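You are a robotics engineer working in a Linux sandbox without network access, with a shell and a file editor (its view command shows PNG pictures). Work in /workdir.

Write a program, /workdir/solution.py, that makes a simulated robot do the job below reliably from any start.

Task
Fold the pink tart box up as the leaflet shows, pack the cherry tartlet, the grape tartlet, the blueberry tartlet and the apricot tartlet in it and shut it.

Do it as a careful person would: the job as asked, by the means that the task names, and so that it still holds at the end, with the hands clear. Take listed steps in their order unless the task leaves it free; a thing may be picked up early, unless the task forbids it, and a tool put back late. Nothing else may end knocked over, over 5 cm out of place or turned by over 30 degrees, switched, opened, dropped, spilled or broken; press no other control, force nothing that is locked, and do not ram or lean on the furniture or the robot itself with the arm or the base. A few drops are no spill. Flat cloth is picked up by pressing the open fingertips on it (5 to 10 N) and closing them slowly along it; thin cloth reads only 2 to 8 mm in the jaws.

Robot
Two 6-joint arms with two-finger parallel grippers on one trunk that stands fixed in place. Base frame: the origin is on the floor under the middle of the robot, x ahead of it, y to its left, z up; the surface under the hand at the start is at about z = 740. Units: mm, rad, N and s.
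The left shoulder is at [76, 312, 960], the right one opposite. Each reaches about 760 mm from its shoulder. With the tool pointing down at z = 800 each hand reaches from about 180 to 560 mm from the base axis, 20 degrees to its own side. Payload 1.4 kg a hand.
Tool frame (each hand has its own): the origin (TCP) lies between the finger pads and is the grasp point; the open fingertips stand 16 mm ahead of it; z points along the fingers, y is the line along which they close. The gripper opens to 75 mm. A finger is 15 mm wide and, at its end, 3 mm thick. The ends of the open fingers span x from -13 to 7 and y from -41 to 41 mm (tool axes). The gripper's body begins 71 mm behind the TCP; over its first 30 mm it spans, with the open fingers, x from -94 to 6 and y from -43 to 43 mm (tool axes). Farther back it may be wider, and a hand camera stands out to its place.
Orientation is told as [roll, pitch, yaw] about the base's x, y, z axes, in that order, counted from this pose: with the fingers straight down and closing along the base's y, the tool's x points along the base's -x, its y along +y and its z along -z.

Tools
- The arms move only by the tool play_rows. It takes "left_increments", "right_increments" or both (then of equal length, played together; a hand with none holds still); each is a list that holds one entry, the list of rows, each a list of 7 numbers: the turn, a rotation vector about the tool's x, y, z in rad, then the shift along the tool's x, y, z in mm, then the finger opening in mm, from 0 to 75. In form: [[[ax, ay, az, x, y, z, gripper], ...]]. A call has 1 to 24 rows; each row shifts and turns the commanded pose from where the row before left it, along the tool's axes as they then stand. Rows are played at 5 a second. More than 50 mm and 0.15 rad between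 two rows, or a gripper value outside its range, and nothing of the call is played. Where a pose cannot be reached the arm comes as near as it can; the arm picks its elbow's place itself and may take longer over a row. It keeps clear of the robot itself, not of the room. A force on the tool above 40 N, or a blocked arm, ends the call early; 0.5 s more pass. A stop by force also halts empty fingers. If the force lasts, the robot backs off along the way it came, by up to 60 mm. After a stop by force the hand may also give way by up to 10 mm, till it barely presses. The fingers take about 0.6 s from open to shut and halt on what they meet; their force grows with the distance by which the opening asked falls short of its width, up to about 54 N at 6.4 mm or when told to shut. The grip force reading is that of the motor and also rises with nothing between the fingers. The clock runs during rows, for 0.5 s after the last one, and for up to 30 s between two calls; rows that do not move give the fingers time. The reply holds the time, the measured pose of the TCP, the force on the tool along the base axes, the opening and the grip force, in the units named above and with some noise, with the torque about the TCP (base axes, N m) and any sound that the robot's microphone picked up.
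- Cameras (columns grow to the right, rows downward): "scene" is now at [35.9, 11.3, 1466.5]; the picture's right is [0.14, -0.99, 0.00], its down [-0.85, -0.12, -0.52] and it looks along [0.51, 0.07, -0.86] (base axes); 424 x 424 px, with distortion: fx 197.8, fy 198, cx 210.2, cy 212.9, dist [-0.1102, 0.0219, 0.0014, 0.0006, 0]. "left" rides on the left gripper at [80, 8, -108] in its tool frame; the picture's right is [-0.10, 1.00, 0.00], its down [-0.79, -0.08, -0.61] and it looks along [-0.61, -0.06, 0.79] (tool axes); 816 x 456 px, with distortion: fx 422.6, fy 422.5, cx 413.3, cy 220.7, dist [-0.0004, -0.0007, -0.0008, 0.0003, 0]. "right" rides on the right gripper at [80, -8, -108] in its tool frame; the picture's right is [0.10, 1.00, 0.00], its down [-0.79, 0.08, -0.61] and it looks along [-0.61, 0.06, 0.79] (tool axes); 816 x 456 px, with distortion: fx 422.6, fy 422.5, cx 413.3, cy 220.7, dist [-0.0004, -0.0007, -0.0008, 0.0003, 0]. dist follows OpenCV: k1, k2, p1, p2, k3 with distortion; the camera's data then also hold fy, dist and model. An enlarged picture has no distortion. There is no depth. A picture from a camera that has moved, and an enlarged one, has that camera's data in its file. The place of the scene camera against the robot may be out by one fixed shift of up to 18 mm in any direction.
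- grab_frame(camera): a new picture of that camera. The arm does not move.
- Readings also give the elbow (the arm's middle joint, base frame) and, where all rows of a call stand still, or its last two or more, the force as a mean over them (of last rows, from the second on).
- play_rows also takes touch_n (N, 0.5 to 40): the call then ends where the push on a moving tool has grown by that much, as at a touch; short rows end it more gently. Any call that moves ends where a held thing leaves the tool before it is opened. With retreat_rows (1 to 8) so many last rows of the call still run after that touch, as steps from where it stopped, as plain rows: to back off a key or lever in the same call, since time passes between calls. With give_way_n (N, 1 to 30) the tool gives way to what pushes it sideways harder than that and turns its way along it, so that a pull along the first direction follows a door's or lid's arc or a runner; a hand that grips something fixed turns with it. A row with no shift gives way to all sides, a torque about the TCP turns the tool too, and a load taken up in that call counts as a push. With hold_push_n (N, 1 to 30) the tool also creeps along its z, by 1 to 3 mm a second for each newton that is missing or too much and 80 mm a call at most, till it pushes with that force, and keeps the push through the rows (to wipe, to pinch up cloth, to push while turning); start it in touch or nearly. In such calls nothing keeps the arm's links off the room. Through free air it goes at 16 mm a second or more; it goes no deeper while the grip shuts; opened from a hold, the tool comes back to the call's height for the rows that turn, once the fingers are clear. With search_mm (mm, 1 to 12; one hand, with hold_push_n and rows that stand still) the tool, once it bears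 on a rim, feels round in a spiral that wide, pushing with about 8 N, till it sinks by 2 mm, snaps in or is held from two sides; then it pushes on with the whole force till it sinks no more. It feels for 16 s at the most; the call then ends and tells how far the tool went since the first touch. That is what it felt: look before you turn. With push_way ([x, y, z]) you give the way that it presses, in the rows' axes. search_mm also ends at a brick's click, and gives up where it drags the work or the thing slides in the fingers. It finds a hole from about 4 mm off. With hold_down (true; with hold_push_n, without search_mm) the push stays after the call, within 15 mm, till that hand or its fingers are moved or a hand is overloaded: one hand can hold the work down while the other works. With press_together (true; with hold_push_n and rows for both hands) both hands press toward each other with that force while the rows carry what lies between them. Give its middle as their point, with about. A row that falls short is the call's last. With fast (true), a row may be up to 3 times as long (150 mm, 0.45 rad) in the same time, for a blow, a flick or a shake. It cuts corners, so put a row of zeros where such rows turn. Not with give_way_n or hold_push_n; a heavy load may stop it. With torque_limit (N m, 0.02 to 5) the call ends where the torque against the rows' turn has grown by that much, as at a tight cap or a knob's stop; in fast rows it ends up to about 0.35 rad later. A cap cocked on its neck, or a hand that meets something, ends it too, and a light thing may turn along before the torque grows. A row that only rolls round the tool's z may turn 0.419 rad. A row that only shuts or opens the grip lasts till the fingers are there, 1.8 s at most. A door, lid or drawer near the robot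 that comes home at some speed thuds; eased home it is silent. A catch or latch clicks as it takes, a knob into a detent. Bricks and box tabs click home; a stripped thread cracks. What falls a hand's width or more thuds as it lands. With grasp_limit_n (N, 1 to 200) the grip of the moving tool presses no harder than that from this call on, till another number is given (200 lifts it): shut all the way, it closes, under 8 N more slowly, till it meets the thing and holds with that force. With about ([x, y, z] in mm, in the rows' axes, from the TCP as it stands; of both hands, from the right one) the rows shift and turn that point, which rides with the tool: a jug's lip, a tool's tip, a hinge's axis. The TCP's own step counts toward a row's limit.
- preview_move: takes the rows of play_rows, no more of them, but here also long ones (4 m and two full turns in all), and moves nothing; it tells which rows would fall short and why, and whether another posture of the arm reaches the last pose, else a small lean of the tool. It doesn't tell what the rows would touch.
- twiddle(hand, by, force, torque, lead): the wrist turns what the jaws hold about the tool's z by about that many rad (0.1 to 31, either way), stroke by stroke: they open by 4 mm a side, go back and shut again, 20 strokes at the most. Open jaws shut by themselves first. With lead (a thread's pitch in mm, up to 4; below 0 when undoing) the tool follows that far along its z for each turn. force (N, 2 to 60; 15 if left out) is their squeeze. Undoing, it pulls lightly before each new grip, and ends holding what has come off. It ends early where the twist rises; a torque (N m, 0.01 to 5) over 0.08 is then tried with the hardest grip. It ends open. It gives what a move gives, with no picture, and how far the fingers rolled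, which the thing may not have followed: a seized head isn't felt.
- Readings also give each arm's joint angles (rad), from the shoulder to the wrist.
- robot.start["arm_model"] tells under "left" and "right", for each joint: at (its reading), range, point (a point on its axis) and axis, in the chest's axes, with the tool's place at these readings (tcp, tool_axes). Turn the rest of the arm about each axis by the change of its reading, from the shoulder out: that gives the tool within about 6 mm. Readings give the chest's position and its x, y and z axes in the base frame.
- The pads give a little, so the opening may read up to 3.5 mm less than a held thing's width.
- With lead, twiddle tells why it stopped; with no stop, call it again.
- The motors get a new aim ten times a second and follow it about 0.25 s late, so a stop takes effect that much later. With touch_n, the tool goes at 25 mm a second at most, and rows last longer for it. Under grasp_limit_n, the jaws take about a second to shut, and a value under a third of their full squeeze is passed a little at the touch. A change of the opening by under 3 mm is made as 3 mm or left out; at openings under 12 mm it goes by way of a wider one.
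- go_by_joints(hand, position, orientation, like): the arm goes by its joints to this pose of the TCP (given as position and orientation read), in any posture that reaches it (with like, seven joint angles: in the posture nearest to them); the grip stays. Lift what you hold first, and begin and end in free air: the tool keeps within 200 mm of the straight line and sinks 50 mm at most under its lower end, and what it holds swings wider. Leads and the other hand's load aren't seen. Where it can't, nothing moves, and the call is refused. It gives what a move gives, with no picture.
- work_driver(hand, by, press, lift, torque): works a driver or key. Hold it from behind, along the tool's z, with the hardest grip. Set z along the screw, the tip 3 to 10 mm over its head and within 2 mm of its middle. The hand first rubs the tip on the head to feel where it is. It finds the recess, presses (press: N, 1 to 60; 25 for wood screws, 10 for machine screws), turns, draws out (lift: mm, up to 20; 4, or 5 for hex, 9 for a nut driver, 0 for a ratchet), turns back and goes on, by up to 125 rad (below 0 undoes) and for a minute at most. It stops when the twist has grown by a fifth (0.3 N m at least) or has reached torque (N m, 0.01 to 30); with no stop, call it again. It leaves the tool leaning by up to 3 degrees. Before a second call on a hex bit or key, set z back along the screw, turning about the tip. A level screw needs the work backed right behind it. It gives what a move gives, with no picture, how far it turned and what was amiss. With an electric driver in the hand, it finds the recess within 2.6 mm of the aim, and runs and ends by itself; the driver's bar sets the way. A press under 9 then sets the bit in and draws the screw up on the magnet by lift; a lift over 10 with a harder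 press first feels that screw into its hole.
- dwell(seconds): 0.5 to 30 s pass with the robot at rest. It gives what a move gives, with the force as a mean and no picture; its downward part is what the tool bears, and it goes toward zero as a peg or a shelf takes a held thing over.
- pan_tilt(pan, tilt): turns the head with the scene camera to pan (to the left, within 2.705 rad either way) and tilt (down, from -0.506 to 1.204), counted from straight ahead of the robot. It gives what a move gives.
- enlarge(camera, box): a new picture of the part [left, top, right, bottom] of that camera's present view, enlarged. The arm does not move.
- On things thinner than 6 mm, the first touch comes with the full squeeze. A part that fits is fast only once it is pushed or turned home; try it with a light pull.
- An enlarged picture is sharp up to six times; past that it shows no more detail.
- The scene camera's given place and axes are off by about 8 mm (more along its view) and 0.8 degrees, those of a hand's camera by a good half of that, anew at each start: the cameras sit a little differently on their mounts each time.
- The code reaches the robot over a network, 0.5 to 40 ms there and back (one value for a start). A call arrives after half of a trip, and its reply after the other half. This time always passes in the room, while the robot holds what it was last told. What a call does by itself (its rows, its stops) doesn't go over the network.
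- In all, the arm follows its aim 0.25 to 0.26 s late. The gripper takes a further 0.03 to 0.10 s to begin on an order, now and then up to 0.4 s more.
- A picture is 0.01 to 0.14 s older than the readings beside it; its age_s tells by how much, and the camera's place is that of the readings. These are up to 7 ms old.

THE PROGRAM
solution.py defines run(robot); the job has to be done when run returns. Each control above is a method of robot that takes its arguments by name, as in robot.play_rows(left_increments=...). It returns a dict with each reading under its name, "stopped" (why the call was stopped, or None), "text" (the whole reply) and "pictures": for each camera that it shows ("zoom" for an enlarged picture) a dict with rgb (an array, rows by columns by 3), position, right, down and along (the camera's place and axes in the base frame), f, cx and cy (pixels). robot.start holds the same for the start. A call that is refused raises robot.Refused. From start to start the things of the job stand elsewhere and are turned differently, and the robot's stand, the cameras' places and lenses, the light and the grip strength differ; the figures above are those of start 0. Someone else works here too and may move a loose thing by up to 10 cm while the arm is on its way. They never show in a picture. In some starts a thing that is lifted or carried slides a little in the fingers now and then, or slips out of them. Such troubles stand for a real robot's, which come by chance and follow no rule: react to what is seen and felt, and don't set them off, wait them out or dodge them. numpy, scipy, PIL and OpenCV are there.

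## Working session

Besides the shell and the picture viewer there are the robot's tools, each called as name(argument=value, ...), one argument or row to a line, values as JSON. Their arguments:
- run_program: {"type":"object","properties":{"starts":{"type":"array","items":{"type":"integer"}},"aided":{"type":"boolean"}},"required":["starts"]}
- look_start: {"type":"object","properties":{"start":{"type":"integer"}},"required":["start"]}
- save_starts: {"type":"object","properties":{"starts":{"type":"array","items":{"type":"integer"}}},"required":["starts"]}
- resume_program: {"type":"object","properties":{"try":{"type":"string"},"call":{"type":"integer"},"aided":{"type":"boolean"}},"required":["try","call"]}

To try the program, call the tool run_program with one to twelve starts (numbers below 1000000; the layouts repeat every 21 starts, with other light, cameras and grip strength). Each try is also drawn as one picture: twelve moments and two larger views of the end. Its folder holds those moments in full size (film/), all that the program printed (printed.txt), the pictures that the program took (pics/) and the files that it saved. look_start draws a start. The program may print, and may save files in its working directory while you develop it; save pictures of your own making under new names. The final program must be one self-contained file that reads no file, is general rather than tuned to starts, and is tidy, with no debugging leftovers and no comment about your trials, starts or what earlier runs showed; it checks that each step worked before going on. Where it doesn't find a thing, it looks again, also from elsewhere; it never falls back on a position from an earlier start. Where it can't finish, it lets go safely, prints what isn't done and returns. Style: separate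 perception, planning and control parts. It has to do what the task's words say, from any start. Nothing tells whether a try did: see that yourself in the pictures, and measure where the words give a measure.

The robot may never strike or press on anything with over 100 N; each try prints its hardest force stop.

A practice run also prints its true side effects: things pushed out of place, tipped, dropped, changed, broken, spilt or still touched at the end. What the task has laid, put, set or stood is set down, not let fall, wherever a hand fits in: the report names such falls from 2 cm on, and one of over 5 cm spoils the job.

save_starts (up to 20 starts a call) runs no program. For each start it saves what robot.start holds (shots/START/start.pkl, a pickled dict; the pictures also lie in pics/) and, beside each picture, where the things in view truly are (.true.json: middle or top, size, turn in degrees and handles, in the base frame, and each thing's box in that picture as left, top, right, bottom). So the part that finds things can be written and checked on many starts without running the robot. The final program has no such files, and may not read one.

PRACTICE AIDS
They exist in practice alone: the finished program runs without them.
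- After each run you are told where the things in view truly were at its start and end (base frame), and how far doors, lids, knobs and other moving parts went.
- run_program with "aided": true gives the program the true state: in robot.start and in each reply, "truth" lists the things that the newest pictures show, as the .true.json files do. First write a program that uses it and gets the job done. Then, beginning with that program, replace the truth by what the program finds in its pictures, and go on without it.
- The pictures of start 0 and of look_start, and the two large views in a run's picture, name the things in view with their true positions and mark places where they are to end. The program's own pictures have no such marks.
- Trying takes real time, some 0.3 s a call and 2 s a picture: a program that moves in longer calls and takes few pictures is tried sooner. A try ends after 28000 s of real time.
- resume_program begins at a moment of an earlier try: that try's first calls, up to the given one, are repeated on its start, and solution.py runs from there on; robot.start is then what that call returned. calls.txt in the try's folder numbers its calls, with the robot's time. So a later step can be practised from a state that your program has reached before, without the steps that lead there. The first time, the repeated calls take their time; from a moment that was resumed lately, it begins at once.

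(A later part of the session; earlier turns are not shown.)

resume_program(
  try="runs/067_start13",
  call=417,
  aided=true,
)

```text
start 13: the program ran to its end; ended at 649 s after 31 calls; force stops 0; side effects: none; picture: runs/070_start13/film.png
truly, at the start (base frame, mm): pink tart box middle [510.0, -142.0, 742.0], turned 180.0 degrees; cherry tartlet middle [547.0, 182.0, 762.0], turned 100.0 degrees; grape tartlet middle [532.0, 267.0, 762.0], turned 123.0 degrees; blueberry tartlet middle [448.0, 164.0, 762.0], turned 146.0 degrees; apricot tartlet middle [433.0, 249.0, 762.0], turned 169.0 degrees; pink tart box right front ear middle [404.0, -29.0, 741.0], turned to 0.0 degrees (shut 90.0, open 0.0); pink tart box right side middle [404.0, -141.0, 742.0], turned to -0.0 degrees (shut 90.0, open 0.0); pink tart box front wall middle [510.0, -30.0, 741.0], turned to 0.0 degrees (shut 90.0, open 0.0); pink tart box wall top middle [510.0, -2.0, 741.0], turned to -0.0 degrees (shut 90.0, open 0.0); pink tart box right back ear middle [404.0, -252.0, 742.0], turned to -0.0 degrees (shut 90.0, open 0.0); pink tart box inner wall middle [510.0, 25.0, 741.0], turned to -0.0 degrees (shut 90.0, open 0.0); pink tart box back wall middle [510.0, -253.0, 742.0], turned to -0.0 degrees (shut 90.0, open 0.0); pastry board middle [490.0, 216.0, 746.0], turned 100.0 degrees; pink tart box left front ear middle [616.0, -29.0, 741.0], turned to 0.0 degrees (shut 90.0, open 0.0); pink tart box right lid wing middle [414.0, -362.0, 741.0], turned to 0.0 degrees (shut 90.0, open 0.0); pink tart box left side middle [616.0, -142.0, 742.0], turned to -0.0 degrees (shut 90.0, open 0.0)
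truly, at the end (base frame, mm): pink tart box middle [408.0, -200.0, 742.0], turned 177.0 degrees; pink tart box inside top [408.0, -201.0, 743.0], turned 177.0 degrees; grape tartlet middle [532.0, 267.0, 762.0], turned 123.0 degrees; pink tart box wall top middle [413.0, -116.0, 790.0], turned to 90.9 degrees (shut 90.0, open 0.0); pink tart box left lid wing middle [490.0, -425.0, 746.0], turned to 13.1 degrees (shut 90.0, open 0.0); pink tart box inner wall middle [412.0, -120.0, 766.0], turned to 88.2 degrees (shut 90.0, open 0.0); pink tart box right side middle [326.0, -195.0, 766.0], turned to 90.0 degrees (shut 90.0, open 0.0); pink tart box front wall middle [413.0, -113.0, 766.0], turned to 89.4 degrees (shut 90.0, open 0.0); pink tart box left side middle [489.0, -204.0, 766.0], turned to 89.4 degrees (shut 90.0, open 0.0); pink tart box right back ear middle [349.0, -281.0, 766.0], turned to 87.3 degrees (shut 90.0, open 0.0); pink tart box left back ear middle [457.0, -288.0, 766.0], turned to 85.6 degrees (shut 90.0, open 0.0); pink tart box back wall middle [401.0, -311.0, 742.0], turned to -0.0 degrees (shut 90.0, open 0.0); pink tart box lid middle [395.0, -417.0, 741.0], turned to 0.0 degrees (shut 90.0, open 0.0); pink tart box lid flap middle [389.0, -518.0, 742.0], turned to 0.1 degrees (shut 90.0, open 0.0); pink tart box right lid wing middle [299.0, -414.0, 742.0], turned to 0.1 degrees (shut 90.0, open 0.0); box leaflet middle [782.0, -228.0, 873.0], turned -93.0 degrees
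truly, parts that move: pink tart box right front ear turns from 90 (shut) to 0 (open) degrees: 0 at the start, 0 to 0 on the way, 0 at the end; pink tart box right side turns from 90 (shut) to 0 (open) degrees: -0 at the start, -0 to 90 on the way, 90 at the end; pink tart box front wall turns from 90 (shut) to 0 (open) degrees: 0 at the start, 0 to 89.4 on the way, 89.4 at the end; pink tart box wall top turns from 90 (shut) to 0 (open) degrees: -0 at the start, -0 to 90.9 on the way, 90.9 at the end; pink tart box right back ear turns from 90 (shut) to 0 (open) degrees: -0 at the start, -0 to 87.5 on the way, 87.3 at the end; pink tart box inner wall turns from 90 (shut) to 0 (open) degrees: -0 at the start, -0 to 88.2 on the way, 88.2 at the end; pink tart box back wall turns from 90 (shut) to 0 (open) degrees: -0 at the start, -0.1 to -0 on the way, -0 at the end; pink tart box left front ear turns from 90 (shut) to 0 (open) degrees: 0 at the start, 0 to 89.6 on the way, 89.6 at the end
```

```bash
cd /workdir && grep -E "VAR|FAIL" runs/070*/out.txt | sed 's/np.float64//g; s/[(){}'"'"']//g'
```

```text
VAR t0: -0.06, m: -0.3, P: 20, N: 22, rows: 2, second: True, top: 0.46 43.4/8 z[5.2, 3.2] 1 36.1/6 z[4.8, 2.6] 0 23.0/0 z[4.7, 15.0] 0 rest 0.0
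VAR t0: -0.06, m: -0.3, P: 12, N: 22, rows: 6, second: True, top: 0.46 47.9/8 z[4.9, 2.4] 0 42.0/14 z[4.8, 2.1] 0 30.2/0 z[5.6, 19.1] 6 rest 6.0
VAR t0: -0.06, m: -0.3, P: 30, N: 22, rows: 6, second: True, top: 0.46 30.8/26 z[6.2, 5.3] 13 35.0/0 z[4.6, 3.2] 0 22.7/0 z[4.8, 14.8] 0 rest 4.9
VAR t0: -0.06, m: -0.3, P: 20, N: 14, rows: 6, second: True, top: 0.46 39.8/7 z[4.7, 3.2] 9 37.0/10 z[4.7, 2.8] 9 36.7/18 z[5.2, 21.3] 38 rest 13.1
FAILED stop [exp:2127, probe:2144]
```

```bash
cd /workdir && wc -l src/*.py dev/*.py && cat mk.sh && cat dev/e.py && cat dev/dbg.py
```

```text
   226 src/a_geometry.py
   543 src/b_perception.py
   310 src/c_planning.py
   307 src/d_control.py
   561 src/e_job.py
    26 dev/an1.py
    39 dev/an2.py
    38 dev/blk.py
    14 dev/brief.py
    16 dev/coll.py
   122 dev/dbg.py
    53 dev/dry.py
    77 dev/e.py
    60 dev/fing.py
    68 dev/flat.py
    44 dev/kin.py
    75 dev/lib0.py
    61 dev/marg.py
    22 dev/mont.py
    23 dev/pin.py
    14 dev/reach.py
     9 dev/tarts.py
    25 dev/util.py
  2733 total
#!/bin/bash
cd /workdir; cat src/[a-z]_*.py dev/dbg.py dev/e.py > solution.py; python3 solution.py; date
def prep(J):
    J.find_box(); J.calibrate('right')
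    if type(J.R.r).__name__=='Fake': J.tracker.x[J.tracker.part['box'][:2]]=[397,-188]
    J.slide_box((397,-188)); J.park('right'); J.calibrate('left')
def sides(J):
    J.R.verbose=True
    J.hold('left',(0,168),leaning(0.5))
    for s in ('near','far'): J.crease([s+' side'],0,48.8,1.63,1.1)
    J.let_go('left')
def sides2(J):
    J.R.verbose=True
    J.park('right'); J.hold('left',(0,60),leaning(0.55,0.2))
    for s,rot in (('near',leaning(-0.15,0.2,-1.2)),('far',leaning(-0.2,0.15))):
        for _ in range(3):
            if J.angle(s+' side')<0.9: J.crease([s+' side'],0,48.8,1.63,1.1)
            if J.angle(s+' side')<1.5: J.press_side(s+' side',rot)
        if J.angle(s+' side')<1.45: raise Failed('side')
    J.let_go('left'); J.park('left')
def ears(J):
    J.R.verbose=True; J.slide_box((397,-188),22)
    for s,rot in (('far',leaning(0.55,0.35)),('near',leaning(0.5,0,-0.6))):
        J.grip_side(s+' side',1.5,-45); J.turn_ear('left',s+' front ear',lambda a: rot); J.leave_side(); J.tracker.expect(s+' side',1.55,0.06)
def pre(J):
    J.R.verbose=True
    for _ in range(3):
        if J.angle('front')<0.65: J.raise_front()
def roll(J):
    J.R.verbose=True; J.roll_front()
    if J.R.ang('inner')<70 and type(J.R.r).__name__!='Fake': raise Failed('roll')
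def rim(J):
    J.R.verbose=True; J.park('left'); J.press_rim()
def bears(J):
    J.R.verbose=True; J.park('right'); J.hold('left',(0,12),leaning(0.48,0.2))
    for s,rot in (('near',leaning(-0.3,0,-0.8)),('far',leaning(-0.4,0.2))): J.turn_ear('right',s+' back ear',lambda a: rot)
def wings(J):
    J.let_go('left')
    J.R.verbose=True
    for s in ('far','near'): J.crease([s+' wing'],-230,41.3,1.7,1.55)
    raise Failed('stop')
def flap(J):
    J.crease(['flap'],-25,41.5,1.12,0.92)
def carry(J):
    J.slide_box((392,-185),32); J.hold('left',(-10,15),leaning(0.5,0.5,-0.8)); J.carry_lid()
def near(J):
    J.R.verbose=True; J.let_go('left'); J.park('left'); J.slide_box((380,-125),18); J.park('right')
def pack(J):
    J.R.verbose=True
    for k,p in zip(TARTLETS,PLACES): J.pack(k,p)
def lower(J):
    J.R.verbose=True; J.lower_lid()
def tuck(J):
    J.R.verbose=True; J.tuck_flap()
def press(J):
    J.R.verbose=True; J.press_lid()
STAGES=[prep,sides,sides2,ears,pre,roll,rim,bears,wings,flap,carry,near,pack,lower,tuck,press]
def exp(J,n):
    for k in range(getattr(J,'stage',0),len(STAGES)):
        STAGES[k](J); J.stage=k+1; mark(J,STAGES[k].__name__)
def probe(J):
    J.let_go('left'); M=J.motion; c='far wing'; width=41.3; arm=M.arms['right']
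    for v in VAR:
        v={**dict(t0=-0.06,m=-0.3,P=20,N=22,rows=6,second=True,top=0.46),**v}
        side,steepest=J.pinch_side(c,-230); M.travel("right", Pinch(J.tracker.panels(), c, -230, side).tool(0, WIDEST, -22, 78), WIDEST); J.eyes.look('right')
        pinch=Pinch(J.tracker.panels(), c, -230, side); press=19; opening=width+20; t0,m=v['t0'],v['m']; o=[]
        def note(): o.append(f"{arm.opening:.1f}/{arm.grip_force:.0f} z{[round(apply(np.linalg.inv(pinch.frame)@M.tool('right'),pinch.foot(s*arm.opening))[2],1) for s in (1,-1)]} {J.R.ang(c):.0f}")
        M.move("right", pinch.step(-0.05, opening, -13, 14, speed=60), pinch.step(-0.06, opening, -13, 2, speed=20), pinch.step(-0.06, opening, -13, press=press, moment=-0.3, rows=3))
        M.move("right", pinch.step(t0, opening - 8, -9, press=press, moment=m, grip=0, rows=7), grasp_limit_n=v['P']); note()
        if v['second']:
            x = J.foot_at(pinch) + arm.opening - width
            M.move("right", pinch.step(t0, width - 2, x, press=11, moment=m, grip=width - 6, rows=3), pinch.step(t0, width - 2, x, press=press, moment=m, grip=width - 6, rows=3), grasp_limit_n=v['P']+5); note()
        opening, x = arm.opening, J.foot_at(pinch)
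        M.move("right", J.eased(pinch, v['top'], opening, x, 5, v['N'], grip=opening - 12, rows=v['rows']), grasp_limit_n=v['P']); note()
        J.leave(pinch, v['top'], x, press); print('VAR',v,*o,'rest',J.R.ang(c)); J.tracker.box_may_move(6,0.04)
        if J.R.ang(c)>6: break
    raise Failed('stop')
STAGES[8]=probe
VAR=[dict(rows=2),dict(P=12),dict(P=30),dict(N=14),dict(t0=-0.1,m=-0.5),dict(t0=-0.1,m=-0.5,P=14,N=16,rows=3)]


# ---- development only ----
import pickle, time, os, builtins, sys, traceback
def print(*a):
    with open('out.txt','a') as f: builtins.print(*a,file=f)
TN={'near side':'right side','far side':'left side','near front ear':'right front ear','far front ear':'left front ear','near back ear':'right back ear','far back ear':'left back ear','front':'front wall','rim':'wall top','inner':'inner wall','back':'back wall','lid':'lid','flap':'lid flap','near wing':'right lid wing','far wing':'left lid wing'}
AID=True
def ab(n): return ''.join(w[0] for w in n.split()).upper() if ' ' in n else n
class Log:
    def __init__(s,robot):
        s.r=robot; s.log=[]; s.start=robot.start; s.Refused=robot.Refused; s.truth={}; s.clock=0; s.n=0; s.take(robot.start); s.said={}; s.verbose=False; s.last={}
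    def take(s,r):
        s.now={t['name']:t for t in r.get('truth') or []}; s.truth.update(s.now); s.clock=r.get('clock',s.clock); s.last=r
    def __getattr__(s,n):
        f=getattr(s.r,n)
        def g(**k):
            r=f(**k); s.take(r); s.n+=1
            s.log.append((n,k,{a:b for a,b in r.items() if a not in('pictures','text')}))
            for w in r.get('text','').split('\n'):
                if len(w)<300 and re.search('sound|heard|click|thud|microphone',w): print('   SOUND',s.n,w,[a for a in r if re.search('sound|hear|click|micro',a)])
            return r
        return g
    def tart(s,k):
        t=s.truth.get(k+' tartlet'); b=s.truth.get('pink tart box')
        if not t: return ''
        return f"{t['centre']} inbox{(vec(*t['centre'])-[*b['centre'][:2],740])@turn(EZ*np.radians(b['yaw']-180))} tilt{t['tilt']}"+('' if k+' tartlet' in s.now else ' (old)')
    def ang(s,k):
        t=s.truth.get('pink tart box '+TN[k]); return t['now'] if t else np.nan
    def tr(s,full=False):
        """what changed in the truth"""
        b=s.now.get('pink tart box'); o=''
        if b:
            t=f"({b['centre'][0]:.0f},{b['centre'][1]:.0f},{b['centre'][2]-740:.0f})y{(b['yaw']%360)-180:.0f}"+(f"t{b['tilt']}" if b['tilt'] else '')
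            if full or t!=s.said.get('box'): o=t+' '
            s.said['box']=t
        for k,v in TN.items():
            t=s.now.get('pink tart box '+v)
            if t and (abs(t['now']-s.said.get(k,0))>0.9 or full and abs(t['now'])>1): o+=f"{ab(k)}={t['now']:.0f} "; s.said[k]=t['now']
        return o
def overlay(T,cam,name):
    im=np.ascontiguousarray(cam.rgb.copy()); f=T.last_fit
    for p,ok in zip(f['pixels'],f['fits']): cv2.circle(im,tuple(np.round(p).astype(int)),1,(0,255,0) if ok else (0,0,255),-1)
    cv2.imwrite(name+'.jpg',im[...,::-1],[cv2.IMWRITE_JPEG_QUALITY,88])
def caller():
    for f in traceback.extract_stack()[::-1]:
        if f.name not in ('caller','play','move','follow','fit','look','look_from_head','check_mount','dplay','dfit'): return f.name
def state_of(J):
    return dict(T={k:v for k,v in J.tracker.__dict__.items() if k not in('chains','see_fingers')},arms={h:{k:v for k,v in a.__dict__.items() if k!='chain'} for h,a in J.arms.items()},clicks=J.motion.clicks,wide=J.eyes.wide and J.eyes.wide.__dict__,
                chains={h:a.chain.__dict__ for h,a in J.arms.items()},job={k:v for k,v in J.__dict__.items() if k not in('motion','arms','tracker','eyes','R') and not callable(v)})
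def restore(J,s):
    J.tracker.__dict__.update(s['T']); J.__dict__.update(s['job']); J.motion.clicks=s.get('clicks',0)
    for h,a in J.arms.items(): a.__dict__.update(s['arms'][h]); a.chain.__dict__.update(s['chains'][h])
    J.eyes.wide=Camera.__new__(Camera); J.eyes.wide.__dict__.update(s['wide'])
def mark(J,tag=''):
    R=J.R; pickle.dump(dict(state_of(J),n=R.n,truth=R.truth,clock=R.clock),open(f'cp{R.n}.pkl','wb')); print(f'== CP {R.n} t={R.clock:.0f} {tag} | {R.tr(True)}')
def resumed(J):
    """load the checkpoint that belongs to this moment"""
    import glob
    R=J.R
    if R.clock<1: return None
    for f in sorted(glob.glob('/workdir/runs/*/cp*.pkl'),reverse=True):
        s=pickle.load(open(f,'rb'))
        if abs(s['clock']-R.clock)<1.5 and abs(s['arms']['right']['opening']-R.start['right_opening'])<2 and np.abs(np.array(R.start['right_joint angles'])[Chain.USED]-s['arms']['right']['motors']).max()<0.012:
            restore(J,s); R.n=s['n']; R.truth={**s['truth'],**R.truth}; print('resumed',f); return s['n']
    raise SystemExit('no checkpoint '+str((R.clock,R.start['right_opening'],R.start['right_joint angles'])))
def instrument(J,R):
    J.R=R; M,E,T=J.motion,J.eyes,J.tracker; play,fit=M.play,E.fit; dry=type(R.r).__name__=='Fake'
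    def dplay(tracks,free=False,**k):
        if dry: [R.r.low(T.links(h,q)[0],op,min(M.arms[h].chain.margin(q),q[2]-0.3)) for h in tracks for q,_,op in tracks[h]]
        try: play(tracks,free,**k)
        finally:
            t=R.tr()
            if (not free and R.verbose) or ('=' in t):
                o=f'#{R.n} {caller()}'
                for h in tracks:
                    a=M.arms[h]; Bi=np.linalg.inv(T.box()); to=Bi@M.tool(h); w=a.opening
                    tips=sorted((apply(to,TIP+s*EY*w/2) for s in (1,-1)),key=lambda p:np.linalg.norm(p[:2]-[0,-100]))
                    f=lambda v:'['+' '.join(f'{x:.0f}' for x in v)+']'
                    o+=f" {h[0]}"+(f(tips[0])+f(tips[1]) if w>8 else f(apply(to,TIP)))+f" e{f(apply(to,TIP)-apply(Bi@M.aim(h),TIP))} F{f(a.force)} g{w:.0f}/{R.last.get(h+'_grip_force',0):.0f}"
                print(o,'|',t)
    def dfit(cam,source,candidates=()):
        if dry:
            for k in (candidates[0] if candidates else ()): T.expect(k,DRY(k,T.angles()[k]),0.01)
            return 1,100
        pickle.dump(dict(state_of(J),cam=dict(cam.__dict__,rgb=cv2.imencode('.png',cam.rgb)[1]),source=source,candidates=candidates,truth={k:R.ang(k) for k in TN},box=R.truth.get('pink tart box')),open(f'look{R.n:04d}.pkl','wb'))
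        if AID and R.truth:
            for k in TN:
                if np.isfinite(R.ang(k)) and abs(np.degrees(T.angles()[k])-R.ang(k))>1.5: T.expect(k,np.radians(R.ang(k)),0.015)
            tb=R.truth['pink tart box']; now=vec(*tb['centre'][:2],np.radians(tb['yaw']%360-180)); off=getattr(J,'gauge',None); idx=T.part['box'][[0,1,5]]
            if off is not None and np.abs(now+off-T.x[idx]).dot([1,1,100])>6: T.x[idx]=now+off
            r=fit(cam,source,()); J.gauge=T.x[idx]-now
        else: r=fit(cam,source,candidates)
        if 1:
            overlay(T,cam,f'o{R.n:04d}_{source}'); b=T.get('box')
        bad=' '.join(f'{ab(k)}={np.degrees(v):.0f}/{R.ang(k):.0f}' for k,v in T.angles().items() if (candidates and k in candidates[0]) or abs(np.degrees(v)-R.ang(k))>3)
        tb=R.truth.get('pink tart box'); e=f"err({b[0]-tb['centre'][0]:.0f},{b[1]-tb['centre'][1]:.0f},{np.degrees(b[5])-(tb['yaw']%360-180):.0f})" if tb else f'est({b[0]:.0f},{b[1]:.0f},{np.degrees(b[5]):.0f})'
        print(f'  look#{R.n} {source[0]} {r[0]:.2f} {r[1]} {e} {bad}'+(' score' if candidates else ''))
        return r
    st=E.see_tartlets
    def dst(middle,span,with_box=False):
        if dry: return {k:getattr(J,'put',{}).get(k,vec(*R.truth[k+' tartlet']['centre'][:2],771)) for k in TARTLETS}
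        f=st(middle,span,with_box)
        print(f'  tarts#{R.n}',*(f"{k[0]}{p.round().astype(int)}e{(p-R.truth.get(k+' tartlet',dict(centre=p))['centre']-9*EZ).round().astype(int)}" for k,p in f.items()))
        return f
    E.see_tartlets=dst
    if dry:
        sd=J.set_down_tartlet
        def dsd(kind,place,*a):
            J.put={**getattr(J,'put',{}),kind:apply(T.box(),(*place,22))}; sd(kind,place,*a)
        J.set_down_tartlet=dsd
    M.play,E.fit=dplay,dfit
    if dry: T.see_fingers=lambda *a: 1
def DRY(k,a): return 0.7 if k=='front' else min(1.62,a*2+0.25)
def run(robot):
    np.set_printoptions(precision=2,suppress=True,linewidth=200)
    R=Log(robot); J=Job(R); instrument(J,R)
    try: exp(J,resumed(J))
    except Failed as e:
        print('FAILED',e,[f.name+':'+str(f.lineno) for f in traceback.extract_tb(e.__traceback__)][1:]); 
        if type(robot).__name__=='Fake': raise
    finally: pickle.dump(R.log,open('log.pkl','wb')); print('END',R.n,R.clock,R.tr(True))
```

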